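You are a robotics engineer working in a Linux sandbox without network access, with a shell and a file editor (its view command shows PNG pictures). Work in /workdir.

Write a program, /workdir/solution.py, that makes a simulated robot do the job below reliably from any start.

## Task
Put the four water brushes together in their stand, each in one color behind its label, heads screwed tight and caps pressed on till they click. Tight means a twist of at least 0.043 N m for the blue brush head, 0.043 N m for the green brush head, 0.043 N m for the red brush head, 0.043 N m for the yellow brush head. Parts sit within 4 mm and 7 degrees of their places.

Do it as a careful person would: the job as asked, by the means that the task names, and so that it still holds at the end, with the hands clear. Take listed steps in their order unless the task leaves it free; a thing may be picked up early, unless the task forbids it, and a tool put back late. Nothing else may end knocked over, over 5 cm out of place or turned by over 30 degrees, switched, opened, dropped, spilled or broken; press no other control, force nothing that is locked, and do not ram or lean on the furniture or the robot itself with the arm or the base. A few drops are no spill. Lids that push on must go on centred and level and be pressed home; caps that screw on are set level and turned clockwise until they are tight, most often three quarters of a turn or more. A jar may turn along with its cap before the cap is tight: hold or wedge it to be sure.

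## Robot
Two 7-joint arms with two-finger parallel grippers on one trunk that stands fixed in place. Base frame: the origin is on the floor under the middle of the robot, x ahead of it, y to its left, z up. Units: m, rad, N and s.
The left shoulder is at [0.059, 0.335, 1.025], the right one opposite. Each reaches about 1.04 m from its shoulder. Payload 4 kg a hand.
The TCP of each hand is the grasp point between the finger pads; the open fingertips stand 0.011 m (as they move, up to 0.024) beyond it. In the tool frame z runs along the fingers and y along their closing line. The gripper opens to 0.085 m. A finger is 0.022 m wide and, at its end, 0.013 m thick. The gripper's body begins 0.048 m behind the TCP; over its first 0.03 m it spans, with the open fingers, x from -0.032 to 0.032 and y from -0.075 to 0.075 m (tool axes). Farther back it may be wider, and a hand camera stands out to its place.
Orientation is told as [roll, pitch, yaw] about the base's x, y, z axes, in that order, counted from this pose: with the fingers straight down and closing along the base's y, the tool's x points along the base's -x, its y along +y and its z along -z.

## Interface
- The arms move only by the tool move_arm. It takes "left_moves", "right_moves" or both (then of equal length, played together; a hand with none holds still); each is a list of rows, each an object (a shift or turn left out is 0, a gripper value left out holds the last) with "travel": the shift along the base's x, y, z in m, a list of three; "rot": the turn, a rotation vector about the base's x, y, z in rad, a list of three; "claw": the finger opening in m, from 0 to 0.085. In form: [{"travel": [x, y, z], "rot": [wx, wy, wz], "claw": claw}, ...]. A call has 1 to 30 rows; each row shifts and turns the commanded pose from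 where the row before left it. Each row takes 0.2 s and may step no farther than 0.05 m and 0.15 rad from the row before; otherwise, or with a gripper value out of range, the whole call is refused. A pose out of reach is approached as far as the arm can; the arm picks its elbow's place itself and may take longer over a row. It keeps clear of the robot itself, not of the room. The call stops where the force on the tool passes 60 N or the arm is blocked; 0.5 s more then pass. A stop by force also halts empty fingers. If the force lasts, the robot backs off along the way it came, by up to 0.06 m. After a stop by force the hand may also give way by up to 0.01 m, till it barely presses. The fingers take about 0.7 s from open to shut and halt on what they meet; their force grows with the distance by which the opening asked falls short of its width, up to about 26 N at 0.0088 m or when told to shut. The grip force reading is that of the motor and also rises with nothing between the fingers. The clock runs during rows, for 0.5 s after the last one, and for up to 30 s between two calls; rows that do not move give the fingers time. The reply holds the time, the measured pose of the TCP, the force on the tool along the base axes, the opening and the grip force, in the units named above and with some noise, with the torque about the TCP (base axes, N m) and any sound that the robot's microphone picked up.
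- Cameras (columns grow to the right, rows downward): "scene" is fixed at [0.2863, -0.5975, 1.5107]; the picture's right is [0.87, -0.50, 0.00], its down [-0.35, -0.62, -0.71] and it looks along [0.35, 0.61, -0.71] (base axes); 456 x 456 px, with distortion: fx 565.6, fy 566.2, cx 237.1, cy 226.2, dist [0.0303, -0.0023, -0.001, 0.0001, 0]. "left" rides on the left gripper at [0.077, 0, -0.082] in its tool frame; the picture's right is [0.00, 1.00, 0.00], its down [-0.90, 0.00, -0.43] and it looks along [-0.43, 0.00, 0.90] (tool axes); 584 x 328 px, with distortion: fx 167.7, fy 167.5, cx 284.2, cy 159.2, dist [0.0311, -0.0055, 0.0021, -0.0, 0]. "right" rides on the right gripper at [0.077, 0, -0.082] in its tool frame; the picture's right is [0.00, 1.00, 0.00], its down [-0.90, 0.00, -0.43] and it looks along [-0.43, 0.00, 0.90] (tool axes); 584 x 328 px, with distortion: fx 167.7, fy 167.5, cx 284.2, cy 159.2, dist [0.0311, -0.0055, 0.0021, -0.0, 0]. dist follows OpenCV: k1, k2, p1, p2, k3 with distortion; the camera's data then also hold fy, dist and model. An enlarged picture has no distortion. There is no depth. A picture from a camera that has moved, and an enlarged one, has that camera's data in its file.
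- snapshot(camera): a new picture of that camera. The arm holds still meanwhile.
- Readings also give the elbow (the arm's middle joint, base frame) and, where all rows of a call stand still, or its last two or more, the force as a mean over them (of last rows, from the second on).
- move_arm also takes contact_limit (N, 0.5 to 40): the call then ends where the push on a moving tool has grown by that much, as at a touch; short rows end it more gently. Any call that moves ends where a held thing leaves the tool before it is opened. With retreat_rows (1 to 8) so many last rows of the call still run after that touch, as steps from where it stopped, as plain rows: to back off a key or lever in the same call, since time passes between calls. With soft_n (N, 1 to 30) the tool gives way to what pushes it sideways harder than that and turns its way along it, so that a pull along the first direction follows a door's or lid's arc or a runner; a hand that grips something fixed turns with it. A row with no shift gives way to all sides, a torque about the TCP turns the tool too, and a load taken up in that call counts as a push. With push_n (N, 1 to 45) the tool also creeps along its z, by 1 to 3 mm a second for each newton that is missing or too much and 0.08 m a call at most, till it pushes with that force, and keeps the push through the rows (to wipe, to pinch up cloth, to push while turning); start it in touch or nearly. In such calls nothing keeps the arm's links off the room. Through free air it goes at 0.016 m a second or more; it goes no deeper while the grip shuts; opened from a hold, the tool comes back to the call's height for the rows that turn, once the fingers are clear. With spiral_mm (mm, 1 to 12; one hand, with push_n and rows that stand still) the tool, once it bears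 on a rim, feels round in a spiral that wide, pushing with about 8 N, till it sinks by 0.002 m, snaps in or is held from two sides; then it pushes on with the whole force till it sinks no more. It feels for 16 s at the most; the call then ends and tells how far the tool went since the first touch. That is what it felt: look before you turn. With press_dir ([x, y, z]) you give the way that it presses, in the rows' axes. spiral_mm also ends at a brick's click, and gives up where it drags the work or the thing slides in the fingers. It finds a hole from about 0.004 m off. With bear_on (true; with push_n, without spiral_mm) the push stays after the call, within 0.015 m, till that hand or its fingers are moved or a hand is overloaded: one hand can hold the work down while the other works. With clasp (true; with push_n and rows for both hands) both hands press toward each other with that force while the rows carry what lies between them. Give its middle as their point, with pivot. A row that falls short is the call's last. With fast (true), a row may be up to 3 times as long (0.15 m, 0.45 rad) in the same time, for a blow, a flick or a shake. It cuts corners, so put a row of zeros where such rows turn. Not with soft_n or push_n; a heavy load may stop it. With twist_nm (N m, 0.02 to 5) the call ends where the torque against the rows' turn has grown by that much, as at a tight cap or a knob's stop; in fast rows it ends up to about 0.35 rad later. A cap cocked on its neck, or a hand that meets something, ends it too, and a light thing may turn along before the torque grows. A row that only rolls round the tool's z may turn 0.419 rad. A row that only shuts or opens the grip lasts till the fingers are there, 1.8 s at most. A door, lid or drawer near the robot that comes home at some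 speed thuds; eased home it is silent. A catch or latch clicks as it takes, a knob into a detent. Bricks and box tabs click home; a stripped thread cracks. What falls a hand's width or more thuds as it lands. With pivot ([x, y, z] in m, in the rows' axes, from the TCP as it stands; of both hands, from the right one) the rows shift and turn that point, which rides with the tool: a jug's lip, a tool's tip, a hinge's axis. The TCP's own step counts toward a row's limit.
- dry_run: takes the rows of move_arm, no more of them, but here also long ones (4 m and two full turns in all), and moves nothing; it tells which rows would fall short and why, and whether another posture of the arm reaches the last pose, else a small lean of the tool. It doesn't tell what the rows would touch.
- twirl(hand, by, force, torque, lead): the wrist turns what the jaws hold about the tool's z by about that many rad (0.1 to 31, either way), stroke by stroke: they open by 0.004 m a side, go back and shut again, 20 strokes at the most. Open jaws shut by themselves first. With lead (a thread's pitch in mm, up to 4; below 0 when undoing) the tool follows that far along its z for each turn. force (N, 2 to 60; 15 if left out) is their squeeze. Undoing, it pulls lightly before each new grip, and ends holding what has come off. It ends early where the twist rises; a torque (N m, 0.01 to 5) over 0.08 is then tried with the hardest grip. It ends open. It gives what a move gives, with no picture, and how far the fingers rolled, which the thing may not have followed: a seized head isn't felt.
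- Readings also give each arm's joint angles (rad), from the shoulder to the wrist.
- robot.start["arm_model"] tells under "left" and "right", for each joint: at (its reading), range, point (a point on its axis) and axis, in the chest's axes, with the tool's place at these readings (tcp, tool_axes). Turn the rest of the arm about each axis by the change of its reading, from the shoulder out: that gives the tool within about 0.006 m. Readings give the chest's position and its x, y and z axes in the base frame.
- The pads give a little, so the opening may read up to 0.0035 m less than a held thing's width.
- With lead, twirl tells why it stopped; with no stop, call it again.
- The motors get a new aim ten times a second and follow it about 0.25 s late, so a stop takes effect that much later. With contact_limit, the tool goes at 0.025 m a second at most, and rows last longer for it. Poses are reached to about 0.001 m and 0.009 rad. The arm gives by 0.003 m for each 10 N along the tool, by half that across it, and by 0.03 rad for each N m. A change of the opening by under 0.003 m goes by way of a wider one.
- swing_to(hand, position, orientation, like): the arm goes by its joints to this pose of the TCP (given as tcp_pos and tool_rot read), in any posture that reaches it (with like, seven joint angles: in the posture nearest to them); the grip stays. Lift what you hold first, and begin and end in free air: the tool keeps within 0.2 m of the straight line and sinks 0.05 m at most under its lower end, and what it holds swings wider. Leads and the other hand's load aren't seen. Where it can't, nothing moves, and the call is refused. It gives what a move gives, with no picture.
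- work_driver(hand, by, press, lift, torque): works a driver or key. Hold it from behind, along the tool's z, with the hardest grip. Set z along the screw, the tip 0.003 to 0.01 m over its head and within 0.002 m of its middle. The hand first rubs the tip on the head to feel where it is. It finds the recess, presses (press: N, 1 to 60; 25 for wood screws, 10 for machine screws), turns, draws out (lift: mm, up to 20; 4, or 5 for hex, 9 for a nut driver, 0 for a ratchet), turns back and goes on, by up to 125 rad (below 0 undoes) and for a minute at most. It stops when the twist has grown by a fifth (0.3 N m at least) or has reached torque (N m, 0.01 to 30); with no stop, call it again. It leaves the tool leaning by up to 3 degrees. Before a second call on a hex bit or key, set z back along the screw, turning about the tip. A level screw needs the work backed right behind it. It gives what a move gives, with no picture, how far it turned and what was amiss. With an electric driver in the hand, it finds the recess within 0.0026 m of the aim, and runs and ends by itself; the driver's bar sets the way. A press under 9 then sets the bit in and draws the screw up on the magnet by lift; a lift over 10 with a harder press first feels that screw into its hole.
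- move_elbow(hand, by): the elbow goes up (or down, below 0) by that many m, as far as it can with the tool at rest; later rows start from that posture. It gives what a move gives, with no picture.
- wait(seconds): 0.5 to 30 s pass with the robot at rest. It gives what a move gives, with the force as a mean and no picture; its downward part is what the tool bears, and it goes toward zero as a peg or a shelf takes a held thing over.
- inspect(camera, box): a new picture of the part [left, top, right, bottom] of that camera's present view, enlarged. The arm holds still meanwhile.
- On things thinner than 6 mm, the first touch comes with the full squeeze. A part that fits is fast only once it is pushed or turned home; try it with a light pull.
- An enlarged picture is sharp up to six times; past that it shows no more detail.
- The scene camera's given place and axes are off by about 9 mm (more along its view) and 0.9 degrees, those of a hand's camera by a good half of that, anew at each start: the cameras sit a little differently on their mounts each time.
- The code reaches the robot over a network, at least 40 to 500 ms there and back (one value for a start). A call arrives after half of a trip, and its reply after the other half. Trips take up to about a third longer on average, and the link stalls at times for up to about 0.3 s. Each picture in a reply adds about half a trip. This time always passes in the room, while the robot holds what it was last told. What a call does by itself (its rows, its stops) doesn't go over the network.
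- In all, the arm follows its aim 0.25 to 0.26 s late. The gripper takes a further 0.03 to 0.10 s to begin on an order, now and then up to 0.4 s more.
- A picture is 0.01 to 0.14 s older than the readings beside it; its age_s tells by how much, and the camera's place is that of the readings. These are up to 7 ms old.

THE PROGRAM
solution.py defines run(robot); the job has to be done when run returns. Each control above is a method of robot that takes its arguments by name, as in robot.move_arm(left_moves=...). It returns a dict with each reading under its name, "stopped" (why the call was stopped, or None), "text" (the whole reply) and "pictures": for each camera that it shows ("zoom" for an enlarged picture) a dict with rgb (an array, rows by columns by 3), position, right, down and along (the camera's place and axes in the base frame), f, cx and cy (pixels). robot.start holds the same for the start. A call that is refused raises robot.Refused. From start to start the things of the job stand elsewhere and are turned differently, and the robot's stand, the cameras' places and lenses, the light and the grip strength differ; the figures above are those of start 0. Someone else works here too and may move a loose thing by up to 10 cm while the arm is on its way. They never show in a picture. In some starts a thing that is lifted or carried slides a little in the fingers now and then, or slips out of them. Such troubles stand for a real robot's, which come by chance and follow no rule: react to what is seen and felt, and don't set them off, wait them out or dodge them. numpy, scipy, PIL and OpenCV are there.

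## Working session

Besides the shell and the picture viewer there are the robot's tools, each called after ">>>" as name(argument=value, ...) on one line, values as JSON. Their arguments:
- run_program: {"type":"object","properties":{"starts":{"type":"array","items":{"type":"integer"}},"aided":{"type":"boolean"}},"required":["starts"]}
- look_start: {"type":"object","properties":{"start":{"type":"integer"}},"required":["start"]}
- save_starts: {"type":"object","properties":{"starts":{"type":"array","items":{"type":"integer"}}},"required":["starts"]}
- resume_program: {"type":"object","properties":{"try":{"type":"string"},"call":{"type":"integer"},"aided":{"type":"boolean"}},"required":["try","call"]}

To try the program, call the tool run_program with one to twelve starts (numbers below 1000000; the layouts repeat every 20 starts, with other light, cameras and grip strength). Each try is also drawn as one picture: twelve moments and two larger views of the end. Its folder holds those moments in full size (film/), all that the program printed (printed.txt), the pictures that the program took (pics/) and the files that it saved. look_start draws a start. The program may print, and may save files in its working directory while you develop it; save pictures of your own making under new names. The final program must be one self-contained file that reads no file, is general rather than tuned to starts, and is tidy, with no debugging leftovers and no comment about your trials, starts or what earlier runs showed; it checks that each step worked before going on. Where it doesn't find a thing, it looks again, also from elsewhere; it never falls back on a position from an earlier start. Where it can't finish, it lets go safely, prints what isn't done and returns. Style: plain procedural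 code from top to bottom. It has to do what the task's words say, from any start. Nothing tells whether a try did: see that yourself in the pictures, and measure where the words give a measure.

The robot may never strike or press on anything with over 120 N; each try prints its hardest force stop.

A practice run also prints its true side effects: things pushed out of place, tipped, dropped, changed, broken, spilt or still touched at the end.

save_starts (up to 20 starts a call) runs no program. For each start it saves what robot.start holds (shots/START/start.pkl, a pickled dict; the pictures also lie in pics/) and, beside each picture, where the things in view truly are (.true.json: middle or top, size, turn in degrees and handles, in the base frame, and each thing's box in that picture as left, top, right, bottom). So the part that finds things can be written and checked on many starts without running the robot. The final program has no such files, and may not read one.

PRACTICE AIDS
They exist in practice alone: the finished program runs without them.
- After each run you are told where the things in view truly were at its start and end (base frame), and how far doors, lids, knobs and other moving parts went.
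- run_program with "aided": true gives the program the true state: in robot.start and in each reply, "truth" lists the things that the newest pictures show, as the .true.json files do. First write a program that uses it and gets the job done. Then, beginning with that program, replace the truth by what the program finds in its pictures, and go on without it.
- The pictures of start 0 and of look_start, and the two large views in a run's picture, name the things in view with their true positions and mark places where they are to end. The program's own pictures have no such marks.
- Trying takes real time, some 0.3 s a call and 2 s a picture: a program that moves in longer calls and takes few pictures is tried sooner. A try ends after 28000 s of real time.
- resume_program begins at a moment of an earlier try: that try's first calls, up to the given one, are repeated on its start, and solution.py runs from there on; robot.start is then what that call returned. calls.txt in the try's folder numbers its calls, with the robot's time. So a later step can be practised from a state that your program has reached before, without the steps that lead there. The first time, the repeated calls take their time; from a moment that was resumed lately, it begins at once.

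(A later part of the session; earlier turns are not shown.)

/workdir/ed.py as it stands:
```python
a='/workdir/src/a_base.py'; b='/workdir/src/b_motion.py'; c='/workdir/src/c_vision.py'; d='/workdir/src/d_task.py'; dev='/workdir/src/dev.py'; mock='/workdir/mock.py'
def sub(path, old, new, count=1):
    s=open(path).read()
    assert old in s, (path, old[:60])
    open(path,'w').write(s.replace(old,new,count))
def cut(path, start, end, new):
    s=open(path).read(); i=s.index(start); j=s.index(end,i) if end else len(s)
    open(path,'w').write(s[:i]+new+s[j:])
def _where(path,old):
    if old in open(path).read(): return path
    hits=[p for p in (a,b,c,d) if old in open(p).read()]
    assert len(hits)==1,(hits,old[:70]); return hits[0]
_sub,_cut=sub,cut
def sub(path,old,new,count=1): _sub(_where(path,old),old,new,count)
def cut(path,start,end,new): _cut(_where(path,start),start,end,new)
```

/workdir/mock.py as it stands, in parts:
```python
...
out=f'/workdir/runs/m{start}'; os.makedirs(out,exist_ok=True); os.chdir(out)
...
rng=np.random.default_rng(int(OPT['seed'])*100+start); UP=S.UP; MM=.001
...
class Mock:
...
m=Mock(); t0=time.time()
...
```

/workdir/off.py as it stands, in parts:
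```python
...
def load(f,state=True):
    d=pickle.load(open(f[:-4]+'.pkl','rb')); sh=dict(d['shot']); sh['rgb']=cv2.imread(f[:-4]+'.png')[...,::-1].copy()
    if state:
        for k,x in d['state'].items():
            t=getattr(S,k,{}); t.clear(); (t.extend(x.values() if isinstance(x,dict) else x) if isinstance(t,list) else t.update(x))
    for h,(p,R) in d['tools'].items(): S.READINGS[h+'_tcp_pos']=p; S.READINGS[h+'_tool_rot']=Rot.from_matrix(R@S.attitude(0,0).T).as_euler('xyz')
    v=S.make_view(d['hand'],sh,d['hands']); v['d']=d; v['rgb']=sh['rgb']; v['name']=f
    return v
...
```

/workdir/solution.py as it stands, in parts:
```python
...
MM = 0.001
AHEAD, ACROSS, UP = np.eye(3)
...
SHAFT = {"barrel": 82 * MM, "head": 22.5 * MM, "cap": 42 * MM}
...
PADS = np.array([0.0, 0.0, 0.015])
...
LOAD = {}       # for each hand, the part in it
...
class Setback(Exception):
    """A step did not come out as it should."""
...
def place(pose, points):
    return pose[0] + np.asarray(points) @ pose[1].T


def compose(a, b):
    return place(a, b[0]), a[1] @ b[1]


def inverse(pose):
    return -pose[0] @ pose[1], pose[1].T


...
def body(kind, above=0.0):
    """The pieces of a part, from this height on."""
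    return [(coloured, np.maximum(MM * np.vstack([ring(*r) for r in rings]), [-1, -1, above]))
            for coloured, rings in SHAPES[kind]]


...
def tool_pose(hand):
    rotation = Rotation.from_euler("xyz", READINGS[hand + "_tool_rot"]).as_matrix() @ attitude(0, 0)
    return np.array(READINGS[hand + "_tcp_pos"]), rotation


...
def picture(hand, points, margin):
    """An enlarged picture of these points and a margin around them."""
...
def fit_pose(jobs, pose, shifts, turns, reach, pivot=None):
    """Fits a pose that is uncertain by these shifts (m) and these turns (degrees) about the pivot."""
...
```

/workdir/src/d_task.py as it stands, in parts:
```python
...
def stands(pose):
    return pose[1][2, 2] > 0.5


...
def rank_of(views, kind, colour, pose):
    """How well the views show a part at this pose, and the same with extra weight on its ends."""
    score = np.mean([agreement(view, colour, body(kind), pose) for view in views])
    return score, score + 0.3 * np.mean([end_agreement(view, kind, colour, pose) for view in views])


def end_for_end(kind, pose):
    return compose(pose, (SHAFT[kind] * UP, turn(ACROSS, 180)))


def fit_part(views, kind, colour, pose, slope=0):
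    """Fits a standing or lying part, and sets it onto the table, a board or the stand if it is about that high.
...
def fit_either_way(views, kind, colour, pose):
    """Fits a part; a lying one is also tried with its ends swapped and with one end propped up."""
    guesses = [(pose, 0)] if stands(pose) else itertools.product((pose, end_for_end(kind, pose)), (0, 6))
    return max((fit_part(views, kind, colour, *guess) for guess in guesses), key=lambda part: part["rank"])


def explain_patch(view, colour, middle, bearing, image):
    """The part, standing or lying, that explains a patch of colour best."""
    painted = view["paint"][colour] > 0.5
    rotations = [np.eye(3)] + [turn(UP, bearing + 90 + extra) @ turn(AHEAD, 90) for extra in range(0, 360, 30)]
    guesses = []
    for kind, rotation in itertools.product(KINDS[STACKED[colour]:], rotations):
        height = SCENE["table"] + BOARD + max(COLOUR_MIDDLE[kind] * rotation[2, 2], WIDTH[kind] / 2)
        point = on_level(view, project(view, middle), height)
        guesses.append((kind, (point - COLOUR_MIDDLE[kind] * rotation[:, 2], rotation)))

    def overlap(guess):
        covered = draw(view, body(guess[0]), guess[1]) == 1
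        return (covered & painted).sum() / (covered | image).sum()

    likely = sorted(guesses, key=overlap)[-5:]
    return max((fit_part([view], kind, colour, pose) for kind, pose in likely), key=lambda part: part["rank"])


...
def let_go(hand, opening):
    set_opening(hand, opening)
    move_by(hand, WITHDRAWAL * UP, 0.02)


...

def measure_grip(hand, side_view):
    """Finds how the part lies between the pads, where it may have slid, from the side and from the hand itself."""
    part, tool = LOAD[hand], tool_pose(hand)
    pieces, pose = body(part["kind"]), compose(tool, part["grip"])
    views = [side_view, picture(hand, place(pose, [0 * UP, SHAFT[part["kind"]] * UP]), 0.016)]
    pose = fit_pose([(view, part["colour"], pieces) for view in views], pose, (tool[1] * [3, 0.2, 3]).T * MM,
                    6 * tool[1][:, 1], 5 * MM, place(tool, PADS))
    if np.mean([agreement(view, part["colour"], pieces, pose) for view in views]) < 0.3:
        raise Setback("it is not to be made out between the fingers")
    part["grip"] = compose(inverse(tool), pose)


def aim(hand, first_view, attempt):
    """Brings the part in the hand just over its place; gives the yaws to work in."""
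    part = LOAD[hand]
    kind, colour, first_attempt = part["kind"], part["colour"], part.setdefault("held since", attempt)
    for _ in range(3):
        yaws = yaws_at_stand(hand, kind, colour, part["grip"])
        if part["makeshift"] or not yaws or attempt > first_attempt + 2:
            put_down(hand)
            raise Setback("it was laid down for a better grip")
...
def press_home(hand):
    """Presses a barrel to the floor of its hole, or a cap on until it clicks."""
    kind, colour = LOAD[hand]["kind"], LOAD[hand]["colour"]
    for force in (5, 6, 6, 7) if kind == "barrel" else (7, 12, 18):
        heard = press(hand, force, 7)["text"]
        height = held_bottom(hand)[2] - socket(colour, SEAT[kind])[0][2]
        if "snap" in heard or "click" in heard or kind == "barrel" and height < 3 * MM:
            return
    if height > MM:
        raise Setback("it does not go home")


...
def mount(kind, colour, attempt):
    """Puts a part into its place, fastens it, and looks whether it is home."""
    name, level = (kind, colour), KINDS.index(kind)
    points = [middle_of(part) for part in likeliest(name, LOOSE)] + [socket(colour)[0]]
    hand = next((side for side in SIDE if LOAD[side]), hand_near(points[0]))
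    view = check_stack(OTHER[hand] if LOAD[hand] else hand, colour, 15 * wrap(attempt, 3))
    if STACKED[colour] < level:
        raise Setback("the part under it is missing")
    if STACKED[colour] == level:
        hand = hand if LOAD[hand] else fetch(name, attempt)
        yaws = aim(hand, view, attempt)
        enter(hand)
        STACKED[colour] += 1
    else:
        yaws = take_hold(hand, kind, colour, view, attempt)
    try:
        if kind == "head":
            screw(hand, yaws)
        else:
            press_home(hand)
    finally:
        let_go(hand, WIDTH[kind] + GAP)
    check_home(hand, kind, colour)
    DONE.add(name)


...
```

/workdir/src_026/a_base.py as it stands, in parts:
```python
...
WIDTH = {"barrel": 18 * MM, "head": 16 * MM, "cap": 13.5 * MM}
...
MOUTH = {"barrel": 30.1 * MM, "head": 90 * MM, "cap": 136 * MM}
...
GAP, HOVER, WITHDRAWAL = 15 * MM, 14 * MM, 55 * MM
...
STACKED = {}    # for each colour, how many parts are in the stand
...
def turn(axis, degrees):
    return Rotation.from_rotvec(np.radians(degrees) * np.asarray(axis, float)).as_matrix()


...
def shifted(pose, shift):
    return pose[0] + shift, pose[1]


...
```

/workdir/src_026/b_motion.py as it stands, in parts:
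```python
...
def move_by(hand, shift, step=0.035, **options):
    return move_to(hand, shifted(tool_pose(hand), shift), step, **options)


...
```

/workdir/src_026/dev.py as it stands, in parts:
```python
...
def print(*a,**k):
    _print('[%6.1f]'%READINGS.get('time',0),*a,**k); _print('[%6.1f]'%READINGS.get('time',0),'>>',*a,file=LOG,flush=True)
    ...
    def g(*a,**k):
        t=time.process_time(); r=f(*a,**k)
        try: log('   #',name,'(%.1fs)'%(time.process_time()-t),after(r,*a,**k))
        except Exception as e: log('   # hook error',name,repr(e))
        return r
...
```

```bash
cd /workdir && cat > e.py <<'EOF'
from ed import *
cut(d,'def measure_grip(','def aim(','''def fit_held(views, kind, colour, pose, tool):
    """Fits a part that may have slid and tipped between the pads."""
    return fit_pose([(view, colour, body(kind)) for view in views], pose, (tool[1] * [3, 0.2, 3]).T * MM,
                    6 * tool[1][:, 1], 5 * MM, place(tool, PADS))


def measure_grip(hand, side_view):
    """Finds how the part lies between the pads, from the side and from the hand itself; it may be upside down."""
    part, tool = LOAD[hand], tool_pose(hand)
    kind, colour, pose = part["kind"], part["colour"], compose(tool, part["grip"])
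    views = [side_view, picture(hand, place(pose, [0 * UP, SHAFT[kind] * UP]), 0.016)]
    pose = fit_held(views, kind, colour, pose, tool)
    swapped = fit_held(views, kind, colour, end_for_end(kind, pose), tool)
    score, rank = rank_of(views, kind, colour, pose)
    if not stands(part["pose"]) and rank_of(views, kind, colour, swapped)[1] > max(rank + 0.05, 0.3):
        part.update(grip=compose(inverse(tool), swapped), pose=end_for_end(kind, part["pose"]), makeshift=True)
        raise Setback("it is held by the wrong end")
    if score < 0.3:
        raise Setback("it is not to be made out between the fingers")
    part["grip"] = compose(inverse(tool), pose)


''')
EOF
python e.py && ./build.sh d_task.py && cat > t6.py <<'EOF'
from off import *
from solution import fit_held,rank_of,end_for_end,compose,tool_pose,LOAD
import collections
R=collections.defaultdict(list)
for run in sys.argv[1:]:
  for f in sorted(glob.glob(f'runs/{run}_start*/v*_measure_grip_*.pkl')):
    n=int(os.path.basename(f)[1:4]); g=glob.glob(os.path.dirname(f)+'/v%03d_aim_*.pkl'%(n-1))
    if not g: continue
    a=load(g[0]); b=load(f); h=b['hand']; part=LOAD[h]; k,c=part['kind'],part['colour']
    lying=not S.stands(part['pose'])
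    if not lying and np.random.rand()>0.25: continue
    tool=tool_pose(h); V=[a,b]
    p=fit_held(V,k,c,compose(tool,part['grip']),tool); q=fit_held(V,k,c,end_for_end(k,p),tool)
    r1,r2=rank_of(V,k,c,p)[1],rank_of(V,k,c,q)[1]
    p2=fit_held(V,k,c,end_for_end(k,q),tool); r3=rank_of(V,k,c,p2)[1]
    R[k,lying].append((round(r1-r2,2),round(r1,2),round(r3-r2,2),f[5:-4]))
for key,L in R.items():
    L.sort(); print(key,len(L),'median margin',np.median([l[0] for l in L]),'detect<=0.05:',sum(l[2]<=0.05 for l in L))
    for l in L[:5]: print('    ',[float(x) for x in l[:3]],l[3])
EOF
export OMP_NUM_THREADS=1 OPENBLAS_NUM_THREADS=1; (python t6.py 022 018 > v/o1.txt 2>&1 & python t6.py 020 019 > v/o2.txt 2>&1; wait); cat v/o1.txt v/o2.txt | cut -c1-150
```

```text
('barrel', True) 48 median margin 0.21 detect<=0.05: 0
     [0.1, 0.76, 0.1] 022_start57/v043_measure_grip_left
     [0.12, 0.68, 0.12] 022_start54/v044_measure_grip_left
     [0.12, 0.76, 0.12] 022_start54/v037_measure_grip_left
     [0.13, 0.71, 0.13] 022_start53/v037_measure_grip_left
     [0.14, 0.72, 0.14] 022_start47/v045_measure_grip_left
('cap', False) 10 median margin 0.515 detect<=0.05: 2
     [0.31, 0.9100000262260437, -0.02] 022_start53/v089_measure_grip_right
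     [0.4, 1.0, 0.04] 022_start53/v096_measure_grip_right
     [0.42, 0.9599999785423279, 0.09] 022_start44/v103_measure_grip_right
     [0.5, 0.8999999761581421, 0.5] 022_start52/v085_measure_grip_right
     [0.51, 0.9300000071525574, 0.51] 022_start54/v086_measure_grip_right
('head', False) 14 median margin 0.31 detect<=0.05: 0
     [0.15, 0.64, 0.17] 022_start44/v058_measure_grip_right
     [0.17, 0.63, 0.17] 022_start54/v058_measure_grip_right
     [0.19, 0.67, 0.19] 022_start52/v064_measure_grip_right
     [0.19, 0.76, 0.2] 022_start53/v075_measure_grip_right
     [0.22, 0.93, 0.22] 022_start51/v051_measure_grip_right
('cap', True) 2 median margin 0.5249999868869781 detect<=0.05: 0
     [0.46, 0.9200000166893005, 0.45] 022_start51/v086_measure_grip_right
     [0.5899999737739563, 1.0499999523162842, 0.5699999928474426] 022_start57/v108_measure_grip_right
('barrel', True) 98 median margin 0.21 detect<=0.05: 1
     [0.08, 0.51, 0.08] 019_start13/v054_measure_grip_left
     [0.08, 0.56, 0.01] 019_start13/v056_measure_grip_left
     [0.08, 0.68, 0.08] 019_start18/v030_measure_grip_left
     [0.09, 0.67, 0.09] 020_start29/v043_measure_grip_left
     [0.11, 0.57, 0.11] 020_start28/v037_measure_grip_left
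('head', False) 23 median margin 0.28 detect<=0.05: 0
     [0.09, 0.79, 0.09] 020_start38/v066_measure_grip_right
     [0.18, 0.78, 0.18] 020_start32/v076_measure_grip_right
     [0.19, 0.73, 0.19] 020_start31/v072_measure_grip_right
     [0.2, 0.71, 0.2] 020_start22/v064_measure_grip_right
     [0.22, 0.61, 0.22] 020_start29/v060_measure_grip_right
('cap', False) 16 median margin 0.54 detect<=0.05: 0
     [0.36, 0.8700000047683716, 0.12] 019_start13/v125_measure_grip_right
     [0.46, 0.9399999976158142, 0.45] 019_start14/v092_measure_grip_right
     [0.49, 0.8700000047683716, 0.49] 020_start26/v102_measure_grip_right
     [0.49, 0.8999999761581421, 0.49] 019_start1/v089_measure_grip_right
     [0.52, 0.9700000286102295, 0.52] 019_start12/v111_measure_grip_right
('cap', True) 2 median margin 0.47 detect<=0.05: 0
     [0.46, 0.9300000071525574, 0.47] 020_start31/v086_measure_grip_right
     [0.48, 0.8399999737739563, 0.48] 019_start7/v130_measure_grip_right
('head', True) 2 median margin 0.07000001 detect<=0.05: 2
     [-0.1599999964237213, 0.5799999833106995, -0.15000000596046448] 020_start32/v061_measure_grip_right
     [0.30000001192092896, 0.6299999952316284, -0.05000000074505806] 019_start14/v083_measure_grip_right
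```

```bash
cd /workdir && cat > e.py <<'EOF'
from ed import *
cut(d,'def measure_grip(','def aim(','''def measure_grip(hand, side_view):
    """Finds how the part lies between the pads, from the side and from the hand itself.

    A barrel would also go into its hole neck first, so its ends are checked again.
    """
    part, tool = LOAD[hand], tool_pose(hand)
    kind, colour, pose = part["kind"], part["colour"], compose(tool, part["grip"])
    views = [side_view, picture(hand, place(pose, [0 * UP, SHAFT[kind] * UP]), 0.016)]
    pose = fit_held(views, kind, colour, pose, tool)
    score, rank = rank_of(views, kind, colour, pose)
    if kind == "barrel":
        swapped = fit_held(views, kind, colour, end_for_end(kind, pose), tool)
        if rank_of(views, kind, colour, swapped)[1] > max(rank + 0.03, 0.3):
            part.update(grip=compose(inverse(tool), swapped), pose=end_for_end(kind, part["pose"]), makeshift=True)
            raise Setback("it is held by the wrong end")
    if score < 0.3:
        raise Setback("it is not to be made out between the fingers")
    part["grip"] = compose(inverse(tool), pose)


''')
sub(d,'''    """Presses a barrel to the floor of its hole, or a cap on until it clicks."""''','''    """Presses a cap on until it clicks, or a barrel to the floor of its hole; one that stays high is drawn out."""''')
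sub(d,'''    if height > MM:
        raise Setback("it does not go home")''','''    if kind == "barrel":
        move_by(hand, (MOUTH[kind] + HOVER - height) * UP, 0.005)
        STACKED[colour] = 0
    if height > MM:
        raise Setback("it does not go home")''')
sub(d,'''    finally:
        let_go(hand, WIDTH[kind] + GAP)''','''    finally:
        if STACKED[colour] > level:
            let_go(hand, WIDTH[kind] + GAP)''')
EOF
python e.py && ./build.sh d_task.py && grep -n "def \|^class " mock.py | cut -c1-140 && sed -n '/def render/,/^def [a-z_]*(.*):$/p' mock.py | head -40 | cut -c1-220
```

```text
12:def box(lo,hi): return np.array(list(itertools.product(*zip(lo,hi))))
13:class Mock:
15:    def __init__(m):
34:    def note(m,*a): S.log('   !! MOCK',*a)
35:    def warn(m,key,*a):
37:    def socket(m,c,h): return S.place(m.stand,[m.slots[c],S.HOLE_Y,h-S.MOUTH['barrel']])
38:    def floor(m,p):
42:    def held(m,h): return next((q for q in m.parts.values() if q['hand']==h),None)
43:    def reply(m,stopped=None):
51:    def drop(m,q,spread):
60:    def goto(m,h,pose,force=0):
115:    def claw(m,h,w):
132:    def move_arm(m,left_moves=None,right_moves=None,pivot=None,fast=False,contact_limit=None,push_n=None,press_dir=None,twist_nm=None,sp
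149:    def swing_to(m,hand,position,orientation,like):
154:    def wait(m,seconds): m.t+=seconds+.2; return m.reply()
155:    def inspect(m,camera,box):
159:        def poly(P,col):
```

```bash
cd /workdir && sed -n '1,11p;15,33p;51,59p' mock.py | cut -c1-230; tail -14 mock.py | cut -c1-230
```

```text
"""usage: mock.py START [slip=P] [move=P] [slide=P] [seed=N] : runs solution.py (dev build) on a crude kinematic mock"""
import sys,os,json,glob,pickle,time,importlib.util,numpy as np,cv2,itertools
cv2.setNumThreads(1)
from scipy.spatial.transform import Rotation as Rot
start=int(sys.argv[1]); OPT=dict(slip=0,move=0,slide=0,seed=0,stand=0); OPT.update({a.split('=')[0]:float(a.split('=')[1]) for a in sys.argv[2:]})
out=f'/workdir/runs/m{start}'; os.makedirs(out,exist_ok=True); os.chdir(out)
for f in glob.glob('v*'): os.remove(f)
os.environ['MOCK']='1'
sys.path.insert(0,'/workdir'); import solution as S
rng=np.random.default_rng(int(OPT['seed'])*100+start); UP=S.UP; MM=.001
RGB=dict(blue=(30,90,190),green=(35,140,60),red=(180,30,25),yellow=(200,170,20))
    def __init__(m):
        m.start=pickle.load(open(f'/workdir/shots/{start%20}/start.pkl','rb')); m.t=0; T={}
        for f in glob.glob(f'/workdir/shots/{start%20}/pics/*.true.json'):
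            for t in json.load(open(f))['things']: T[t['name']]=t
        st=T['water brush stand']; m.stand=(np.array([*st['centre'][:2],.8021]),S.turn(UP,st['yaw']))
        m.slots=dict(zip(S.COLOURS,S.SLOTS)); m.boards=[np.array([*T[n]['centre'][:2],.768]) for n in('brush barrel board','brush head board')]
        m.parts={}
        for k in S.KINDS:
            for i,c in enumerate(S.COLOURS):
                t=T.get(f'{c} brush {k}')
                if k=='barrel':
                    xy=t['centre'][:2] if t else m.boards[0][:2]+[(-.081,.027,-.027,.081)[i],(-.05,-.05,.06,.06)[i]]
                    R=S.turn(S.AHEAD,90); p=np.array([*xy,.7825])-.045*R[:,2]
                    while any(np.linalg.norm(q['pose'][0]-p)<.03 for q in m.parts.values()): p=p+[.035,0,0]
                elif t and t['tilt']>45: R=S.turn(UP,t['yaw'])@S.turn(S.AHEAD,90); p=np.array([*t['centre'][:2],.768+S.WIDTH[k]/2])-S.LENGTH[k]/2*R[:,2]
                else: R=np.eye(3); p=np.array([*(t['centre'][:2] if t else m.boards[1][:2]+[.0,-.09+.06*i]),.768])
                m.parts[k,c]=dict(kind=k,colour=c,pose=(p,R),hand=None,seat=None,turns=0,home=False,moved=False)
        m.tool={h:(np.array(m.start[h+'_tcp_pos']),S.attitude(0,0)) for h in S.SIDE}; m.width=dict.fromkeys(S.SIDE,.085); m.heard=''; m.torque=0; m.warned=set(); m.standmoved=False
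        m.mount={h:np.r_[rng.normal(0,.003,3),rng.normal(0,.005,3)] for h in S.SIDE}
    def drop(m,q,spread):
        k=q['kind']; q['hand']=None
        for _ in range(100):
            c=S.place(q['pose'],S.LENGTH[k]/2*UP)+[*rng.normal(0,spread+_*.001,2),0]; R=S.turn(UP,rng.uniform(0,360))@S.turn(S.AHEAD,90)
            fl={m.floor(c+s*.55*S.LENGTH[k]*R[:,2]) for s in(-1,0,1)}
            c[2]=max(fl)+(.0065 if k=='barrel' else S.WIDTH[k]/2); pose=(c-S.LENGTH[k]/2*R[:,2],R); B=S.part_balls(k,pose)
            O=np.vstack([S.part_balls(o['kind'],o['pose']) for o in m.parts.values() if o is not q])
            if len(fl)==1 and max(fl)<.8 and np.linalg.norm(B[:,None,:3]-O[:,:3],axis=2).min()>.018: break
        q['pose']=pose; m.note('dropped',k,q['colour'],c.round(3)); print('  dropped',round(m.t),k,q['colour'],c.round(3))
            above=max(0,.8021-q['pose'][0][2])*(q['seat'] is not None); lv=S.KINDS.index(q['kind'])
            covered=lv<2 and m.parts[S.KINDS[lv+1],q['colour']]['seat'] is not None
            for k,(cl,P) in enumerate(S.body(q['kind'],above)):
                if not(covered and k==1): L.append((S.place(q['pose'],P),tuple(int(x*(1,.85,.95)[lv]) for x in RGB[q['colour']]) if cl else (170,170,165)))
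        for h in S.SIDE:
            for b in S.hand_boxes(m.width[h])[:7 if h==camera else None]: L.append((S.place(m.tool[h],bx(*(b+[[.0005]*3,[-.0005]*3]))),(35,35,35)))
        for P,col in sorted(L,key=lambda x:-np.linalg.norm(x[0].mean(0)-true[0])): poly(P,col)
        im=cv2.GaussianBlur(cv2.resize(im,(584,328),interpolation=cv2.INTER_AREA),(0,0),.6); im=np.clip(im+rng.normal(0,1.5,im.shape),0,255).astype(np.uint8)
        m.t+=.3; return dict(stopped=None,text='',pictures=dict(zoom=dict(rgb=im,position=told[0],right=told[1][:,0],down=told[1][:,1],along=told[1][:,2],f=f,cx=c[0],cy=c[1])))
m=Mock(); t0=time.time()
try: S.run(m)
finally:
    ok=sum(q['seat'] is not None and (q['home'] or q['turns']>1092) for q in m.parts.values())
    print('MOCK',start,'home',ok,'sim %.0f s'%m.t,'cpu %.0f s'%(time.time()-t0),'calls',S.DEV['calls'],'pics',S.DEV['n'])
```

```bash
cd /workdir && cat > e.py <<'EOF'
from ed import *
import ed
ed._sub(mock,"seed=0,stand=0)","seed=0,stand=0,prop=0,flip=0)")
ed._sub(mock,"m=Mock(); t0=time.time()",'''m=Mock(); t0=time.time()
for (k,c),q in m.parts.items():
    if k=='barrel' and OPT['prop']:
        mid=S.place(q['pose'],.045*UP); R=S.turn(UP,rng.uniform(-40,40)+180*rng.integers(2))@S.turn(S.AHEAD,90+OPT['prop']*rng.choice([-1,1]))
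        pose=(mid-.045*R[:,2],R); q['pose']=S.shifted(pose,(.768-S.place(pose,S.body(k)[0][1])[:,2].min())*UP)
if OPT['flip']:
    _f=S.fit_either_way; N=[0]
    def f(views,kind,colour,pose):
        r=_f(views,kind,colour,pose); N[0]+=1
        if N[0]<3: r['pose']=S.end_for_end(kind,r['pose'])
        return r
    S.fit_either_way=f
if OPT['prop'] or OPT['flip']:
    _c=S.complete; S.complete=lambda k,c: _c(k,c) if k=='barrel' else None''')
EOF
python e.py && ./build.sh d_task.py dev.py && for p in 8 16 25; do echo "== prop $p"; N=9 ./mk.sh "4 11" prop=$p seed=$p 2>&1 | grep -v "Not done: blue head, green head" | cut -c1-130; done; echo == flip; N=9 ./mk.sh "4 11" flip=1 2>&1 | cut -c1-130
```

```text
== prop 8
MOCK 4 home 4 sim 454 s cpu 30 s calls 266 pics 57
MOCK 11 home 4 sim 488 s cpu 28 s calls 270 pics 57
== prop 16
[1277.3] green barrel: it is not to be seen
[1297.9] green barrel: it is not to be seen
[1317.3] green barrel: it is not to be seen
[1327.0] green barrel: it is not to be seen
[1347.6] green barrel: it is not to be seen
[1367.0] green barrel: it is not to be seen
[1376.6] green barrel: it is not to be seen
[1398.4] Not done: green barrel, blue head, green head, red head, yellow head, blue cap, green cap, red cap, yellow cap
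MOCK 4 home 3 sim 1398 s cpu 173 s calls 883 pics 224
[2118.1] red barrel: it is not to be seen
[2127.9] red barrel: it is not to be seen
[2149.3] red barrel: it is not to be seen
[2159.6] red barrel: it is not to be seen
[2178.1] red barrel: it is not to be seen
[2198.3] red barrel: it is not to be seen
[2208.6] red barrel: it is not to be seen
[2233.9] Not done: red barrel, yellow barrel, blue head, green head, red head, yellow head, blue cap, green cap, red cap, yellow c
MOCK 11 home 2 sim 2234 s cpu 302 s calls 1507 pics 379
== prop 25
Still running in the background as job /tmp/bash_jobs.1000/9187c34d30e8 (pid 4938).
```

```bash
cd /workdir && kill -- -$(cat /tmp/bash_jobs.1000/9187c34d30e8/pid); sleep 1; cat > e.py <<'EOF'
from ed import *
sub(d,'''    return max((fit_part([view], kind, colour, pose) for kind, pose in likely), key=lambda part: part["rank"])
''','''    best = max((fit_part([view], kind, colour, pose) for kind, pose in likely), key=lambda part: part["rank"])
    return best if best["score"] > 0.6 else fit_either_way([view], best["kind"], colour, best["pose"])
''')
sub(d,"end_for_end(kind, pose)), (0, 6))","end_for_end(kind, pose)), (0, 10))")
EOF
python e.py && ./build.sh d_task.py dev.py && cat > v/job.sh <<'EOF'
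cd /workdir; export OMP_NUM_THREADS=1 OPENBLAS_NUM_THREADS=1
for s in 4 11; do (timeout 200 python mock.py $s prop=16 seed=16 > v/m$s.txt 2>&1 &) ; done; sleep 5; while pgrep -f mock.py >/dev/null; do sleep 2; done
for s in 4 11; do grep -v "Not done: blue head, green head" v/m$s.txt | head -8 | cut -c1-130; done
EOF
bash v/job.sh; ./lg.sh m11 | grep -A1 "spot_parts\|fit_either" | grep "barrel" | cut -c1-190 | head -24
```

```text
[ 314.2] green barrel: it was laid down for a better grip
[ 372.7] green barrel: it is not to be seen
COLLISION 469 ('left', 'barrel', 'blue') -3.4
[ 479.2] green barrel: it was laid down for a better grip
[ 526.9] green barrel: it was laid down for a better grip
[ 589.0] green barrel: it is not to be seen
[ 654.5] green barrel: it was laid down for a better grip
[ 702.9] green barrel: it was laid down for a better grip
        barrel blue mid [683.3, 256.0, 791.9] axis [0.3, -0.96, 0.0] floor 25.4 score 0.82 true ([0.688, 0.257, 0.7863], 0, 74, 0)
        barrel yellow mid [634.1, 370.3, 782.5] axis [-0.21, -0.98, 0.0] floor 8.0 score 0.79 true ([0.633, 0.367, 0.7833], 0, 106, 0)
        barrel yellow mid [634.3, 370.4, 782.5] axis [-0.21, -0.98, 0.0] floor 8.0 score 0.72 true ([0.633, 0.367, 0.7833], 0, 106, 0)
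[ 151.8]    # fit_either_way (0.3s) ('shift', [-11.4, -4.1, 13.0], 'barrel yellow mid [633.1, 367.1, 783.2] axis [0.02, -0.96, -0.27] floor 8.0 score 0.89 true ([0.633, 0.367, 0.7833], 0, 10
[ 158.4]    # fit_either_way (0.3s) ('shift', [-0.0, 0.0, 0.2], 'barrel yellow mid [633.0, 367.1, 783.3] axis [0.02, -0.96, -0.27] floor 8.0 score 0.99 true ([0.633, 0.367, 0.7833], 0, 106, 
[ 161.5]    !! MOCK gripped barrel yellow [-0.9 -0.1 15.8]
        barrel blue mid [691.4, 256.3, 782.5] axis [0.29, -0.96, 0.0] floor 8.0 score 0.75 true ([0.688, 0.257, 0.7863], 0, 74, 0)
        barrel yellow mid [637.5, 333.9, 782.5] axis [-0.11, -0.99, 0.0] floor 8.0 score 0.77 true ([0.6374, 0.3349, 0.7829], 0, 106, 0)
[ 197.8]    # fit_either_way (0.3s) ('shift', [-5.8, -0.6, 13.0], 'barrel yellow mid [637.4, 334.8, 783.0] axis [0.02, -0.96, -0.28] floor 8.0 score 0.89 true ([0.6374, 0.3349, 0.7829], 0, 1
[ 204.2]    # fit_either_way (0.3s) ('shift', [-0.0, -0.1, 0.3], 'barrel yellow mid [637.4, 334.7, 783.3] axis [0.02, -0.96, -0.28] floor 8.0 score 0.99 true ([0.6374, 0.3349, 0.7829], 0, 10
[ 207.4]    !! MOCK gripped barrel yellow [ 0.7 -0.  16.1]
        barrel red mid [737.9, 372.6, 788.9] axis [-0.79, -0.61, 0.0] floor 22.5 score 0.66 true ([0.741, 0.368, 0.7833], 0, 106, 0)
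[ 242.2]    # fit_either_way (0.2s) ('shift', [-15.2, 6.1, 21.3], 'barrel yellow mid [662.2, 335.3, 783.2] axis [-0.46, -0.84, -0.28] floor 8.0 score 0.88 true ([0.6625, 0.3351, 0.7829], 0, 
        barrel yellow mid [662.2, 335.3, 783.2] axis [-0.46, -0.84, -0.28] floor 8.0 score 0.88 true ([0.6625, 0.3351, 0.7829], 0, 106, 0)
[ 250.5]    # fit_either_way (0.3s) ('shift', [0.4, -0.0, 0.3], 'barrel yellow mid [662.5, 335.3, 783.5] axis [-0.46, -0.84, -0.28] floor 8.0 score 0.93 true ([0.6625, 0.3351, 0.7829], 0, 10
[ 253.6]    !! MOCK gripped barrel yellow [ 0.1  0.3 16.3]
[ 284.6]    # fit_either_way (0.1s) ('shift', [-3.2, 0.8, 4.8], 'barrel yellow mid [662.0, 335.3, 783.7] axis [-0.48, -0.84, -0.25] floor 8.0 score 0.88 true ([0.6624, 0.335, 0.7829], 0, 106
        barrel red mid [737.4, 364.2, 782.5] axis [-0.75, -0.66, 0.0] floor 8.0 score 0.96 true ([0.741, 0.368, 0.7833], 0, 106, 0)
[ 285.6]    # fit_either_way (0.1s) ('shift', [-5.6, 1.7, 8.6], 'barrel yellow mid [662.2, 335.1, 783.3] axis [-0.47, -0.84, -0.27] floor 8.0 score 0.89 true ([0.6624, 0.335, 0.7829], 0, 106
        barrel yellow mid [662.2, 335.1, 783.3] axis [-0.47, -0.84, -0.27] floor 8.0 score 0.89 true ([0.6624, 0.335, 0.7829], 0, 106, 0)
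[ 292.1]    # fit_either_way (0.3s) ('shift', [0.1, -0.0, -0.2], 'barrel yellow mid [662.5, 335.0, 783.0] axis [-0.47, -0.84, -0.27] floor 8.0 score 0.99 true ([0.6624, 0.335, 0.7829], 0, 10
[ 295.2]    !! MOCK gripped barrel yellow [-0.1 -0.2 16.3]
        barrel blue mid [692.0, 255.4, 782.5] axis [0.31, -0.95, 0.0] floor 8.0 score 0.66 true ([0.688, 0.257, 0.7863], 0, 74, 0)
        barrel yellow mid [636.1, 307.8, 782.5] axis [-0.52, -0.85, 0.0] floor 8.0 score 0.77 true ([0.6374, 0.31, 0.7829], 0, 106, 0)
```

```bash
cd /workdir; ls; wc -l src/*; diff -r src src_026; ps aux | grep python | head
```

```text
__pycache__
build.sh
cal.py
cal2.py
e.py
ed.py
final_023.py
hue.py
land.py
lg.sh
mk.sh
mock.py
mont.py
off.py
pics
plan_test.py
refit_test.py
rp.py
runs
shots
slips.py
solution.py
src
src_014
src_015
src_018
src_019
src_020pre
src_022
src_023pre
src_026
start0
stats.py
surv_test.py
sw.py
t.py
t2.py
t3.py
t4.py
t5.py
t6.py
tl.sh
v
watch2.py
watch_test.py
xlib.py
  172 src/a_base.py
  298 src/b_motion.py
  376 src/c_vision.py
  738 src/d_task.py
   86 src/dev.py
   27 src/z_collect.py
   22 src/z_elbow.py
   54 src/z_swing.py
   18 src/z_test.py
 1791 total
diff -r src/d_task.py src_026/d_task.py
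23,39c23,26
< def rank_of(views, kind, colour, pose):
<     """How well the views show a part at this pose, and the same with extra weight on its ends."""
<     score = np.mean([agreement(view, colour, body(kind), pose) for view in views])
<     return score, score + 0.3 * np.mean([end_agreement(view, kind, colour, pose) for view in views])
< 
< 
< def end_for_end(kind, pose):
<     return compose(pose, (SHAFT[kind] * UP, turn(ACROSS, 180)))
< 
< 
< def fit_part(views, kind, colour, pose, slope=0):
<     """Fits a standing or lying part, and sets it onto the table, a board or the stand if it is about that high.
< 
<     A lying part may be propped up at one end by about so many degrees.
<     """
<     pieces = body(kind)
<     jobs = [(view, colour, pieces) for view in views]
---
> def fit_part(views, kind, colour, pose):
>     """Fits a standing or lying part, and sets it onto the table, a board or the stand if it is about that high."""
>     pieces, view = body(kind), views[0]
>     jobs = [(each, colour, pieces) for each in views]
41,43c28,29
<     ray = unit(middle - eye(views[0])[0])
<     spins = np.array([10 * UP, slope * np.cross(UP, pose[1][:, 2])]) * (not stands(pose))
<     pose = fit_pose(jobs, pose, [3 * MM * AHEAD, 3 * MM * ACROSS, 15 * MM * ray], spins, 4 * MM, middle)
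---
>     ray, spin = unit(middle - eye(view)[0]), 10 * UP * (not stands(pose))
>     pose = fit_pose(jobs, pose, [3 * MM * AHEAD, 3 * MM * ACROSS, 15 * MM * ray], spin, 4 * MM, middle)
47,49d32
<     if not floats and not slope:
<         pose = shifted(pose, ray * (level - foot) / ray[2])
<         pose = fit_pose(jobs, pose, [MM * AHEAD, MM * ACROSS], spins[0] / 4, MM)
50a34,35
>         pose = shifted(pose, ray * (level - foot) / ray[2])
>         pose = fit_pose(jobs, pose, [MM * AHEAD, MM * ACROSS], spin / 4, MM)
52c37,38
<     score, rank = np.subtract(rank_of(views, kind, colour, pose), 0.1 * (floats or slope > 0))
---
>     score = np.mean([agreement(each, colour, pieces, pose) for each in views]) - 0.1 * floats
>     rank = score + 0.3 * np.mean([end_agreement(each, kind, colour, pose) for each in views])
57,59c43,45
<     """Fits a part; a lying one is also tried with its ends swapped and with one end propped up."""
<     guesses = [(pose, 0)] if stands(pose) else itertools.product((pose, end_for_end(kind, pose)), (0, 10))
<     return max((fit_part(views, kind, colour, *guess) for guess in guesses), key=lambda part: part["rank"])
---
>     """Fits a part; a lying one is also tried with its ends swapped."""
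>     poses = [pose, compose(pose, (SHAFT[kind] * UP, turn(ACROSS, 180)))][:1 if stands(pose) else 2]
>     return max((fit_part(views, kind, colour, each) for each in poses), key=lambda part: part["rank"])
77,78c63
<     best = max((fit_part([view], kind, colour, pose) for kind, pose in likely), key=lambda part: part["rank"])
<     return best if best["score"] > 0.6 else fit_either_way([view], best["kind"], colour, best["pose"])
---
>     return max((fit_part([view], kind, colour, pose) for kind, pose in likely), key=lambda part: part["rank"])
456,461d440
< def fit_held(views, kind, colour, pose, tool):
<     """Fits a part that may have slid and tipped between the pads."""
<     return fit_pose([(view, colour, body(kind)) for view in views], pose, (tool[1] * [3, 0.2, 3]).T * MM,
<                     6 * tool[1][:, 1], 5 * MM, place(tool, PADS))
< 
< 
463,466c442
<     """Finds how the part lies between the pads, from the side and from the hand itself.
< 
<     A barrel would also go into its hole neck first, so its ends are checked again.
<     """
---
>     """Finds how the part lies between the pads, where it may have slid, from the side and from the hand itself."""
468,477c444,448
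<     kind, colour, pose = part["kind"], part["colour"], compose(tool, part["grip"])
<     views = [side_view, picture(hand, place(pose, [0 * UP, SHAFT[kind] * UP]), 0.016)]
<     pose = fit_held(views, kind, colour, pose, tool)
<     score, rank = rank_of(views, kind, colour, pose)
<     if kind == "barrel":
<         swapped = fit_held(views, kind, colour, end_for_end(kind, pose), tool)
<         if rank_of(views, kind, colour, swapped)[1] > max(rank + 0.03, 0.3):
<             part.update(grip=compose(inverse(tool), swapped), pose=end_for_end(kind, part["pose"]), makeshift=True)
<             raise Setback("it is held by the wrong end")
<     if score < 0.3:
---
>     pieces, pose = body(part["kind"]), compose(tool, part["grip"])
>     views = [side_view, picture(hand, place(pose, [0 * UP, SHAFT[part["kind"]] * UP]), 0.016)]
>     pose = fit_pose([(view, part["colour"], pieces) for view in views], pose, (tool[1] * [3, 0.2, 3]).T * MM,
>                     6 * tool[1][:, 1], 5 * MM, place(tool, PADS))
>     if np.mean([agreement(view, part["colour"], pieces, pose) for view in views]) < 0.3:
614c585
<     """Presses a cap on until it clicks, or a barrel to the floor of its hole; one that stays high is drawn out."""
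---
>     """Presses a barrel to the floor of its hole, or a cap on until it clicks."""
621,623d591
<     if kind == "barrel":
<         move_by(hand, (MOUTH[kind] + HOVER - height) * UP, 0.005)
<         STACKED[colour] = 0
658,659c626
<         if STACKED[colour] > level:
<             let_go(hand, WIDTH[kind] + GAP)
---
>         let_go(hand, WIDTH[kind] + GAP)
agent     5243  0.0  0.0   4320  2632 ?        S    21:56   0:00 grep python
```

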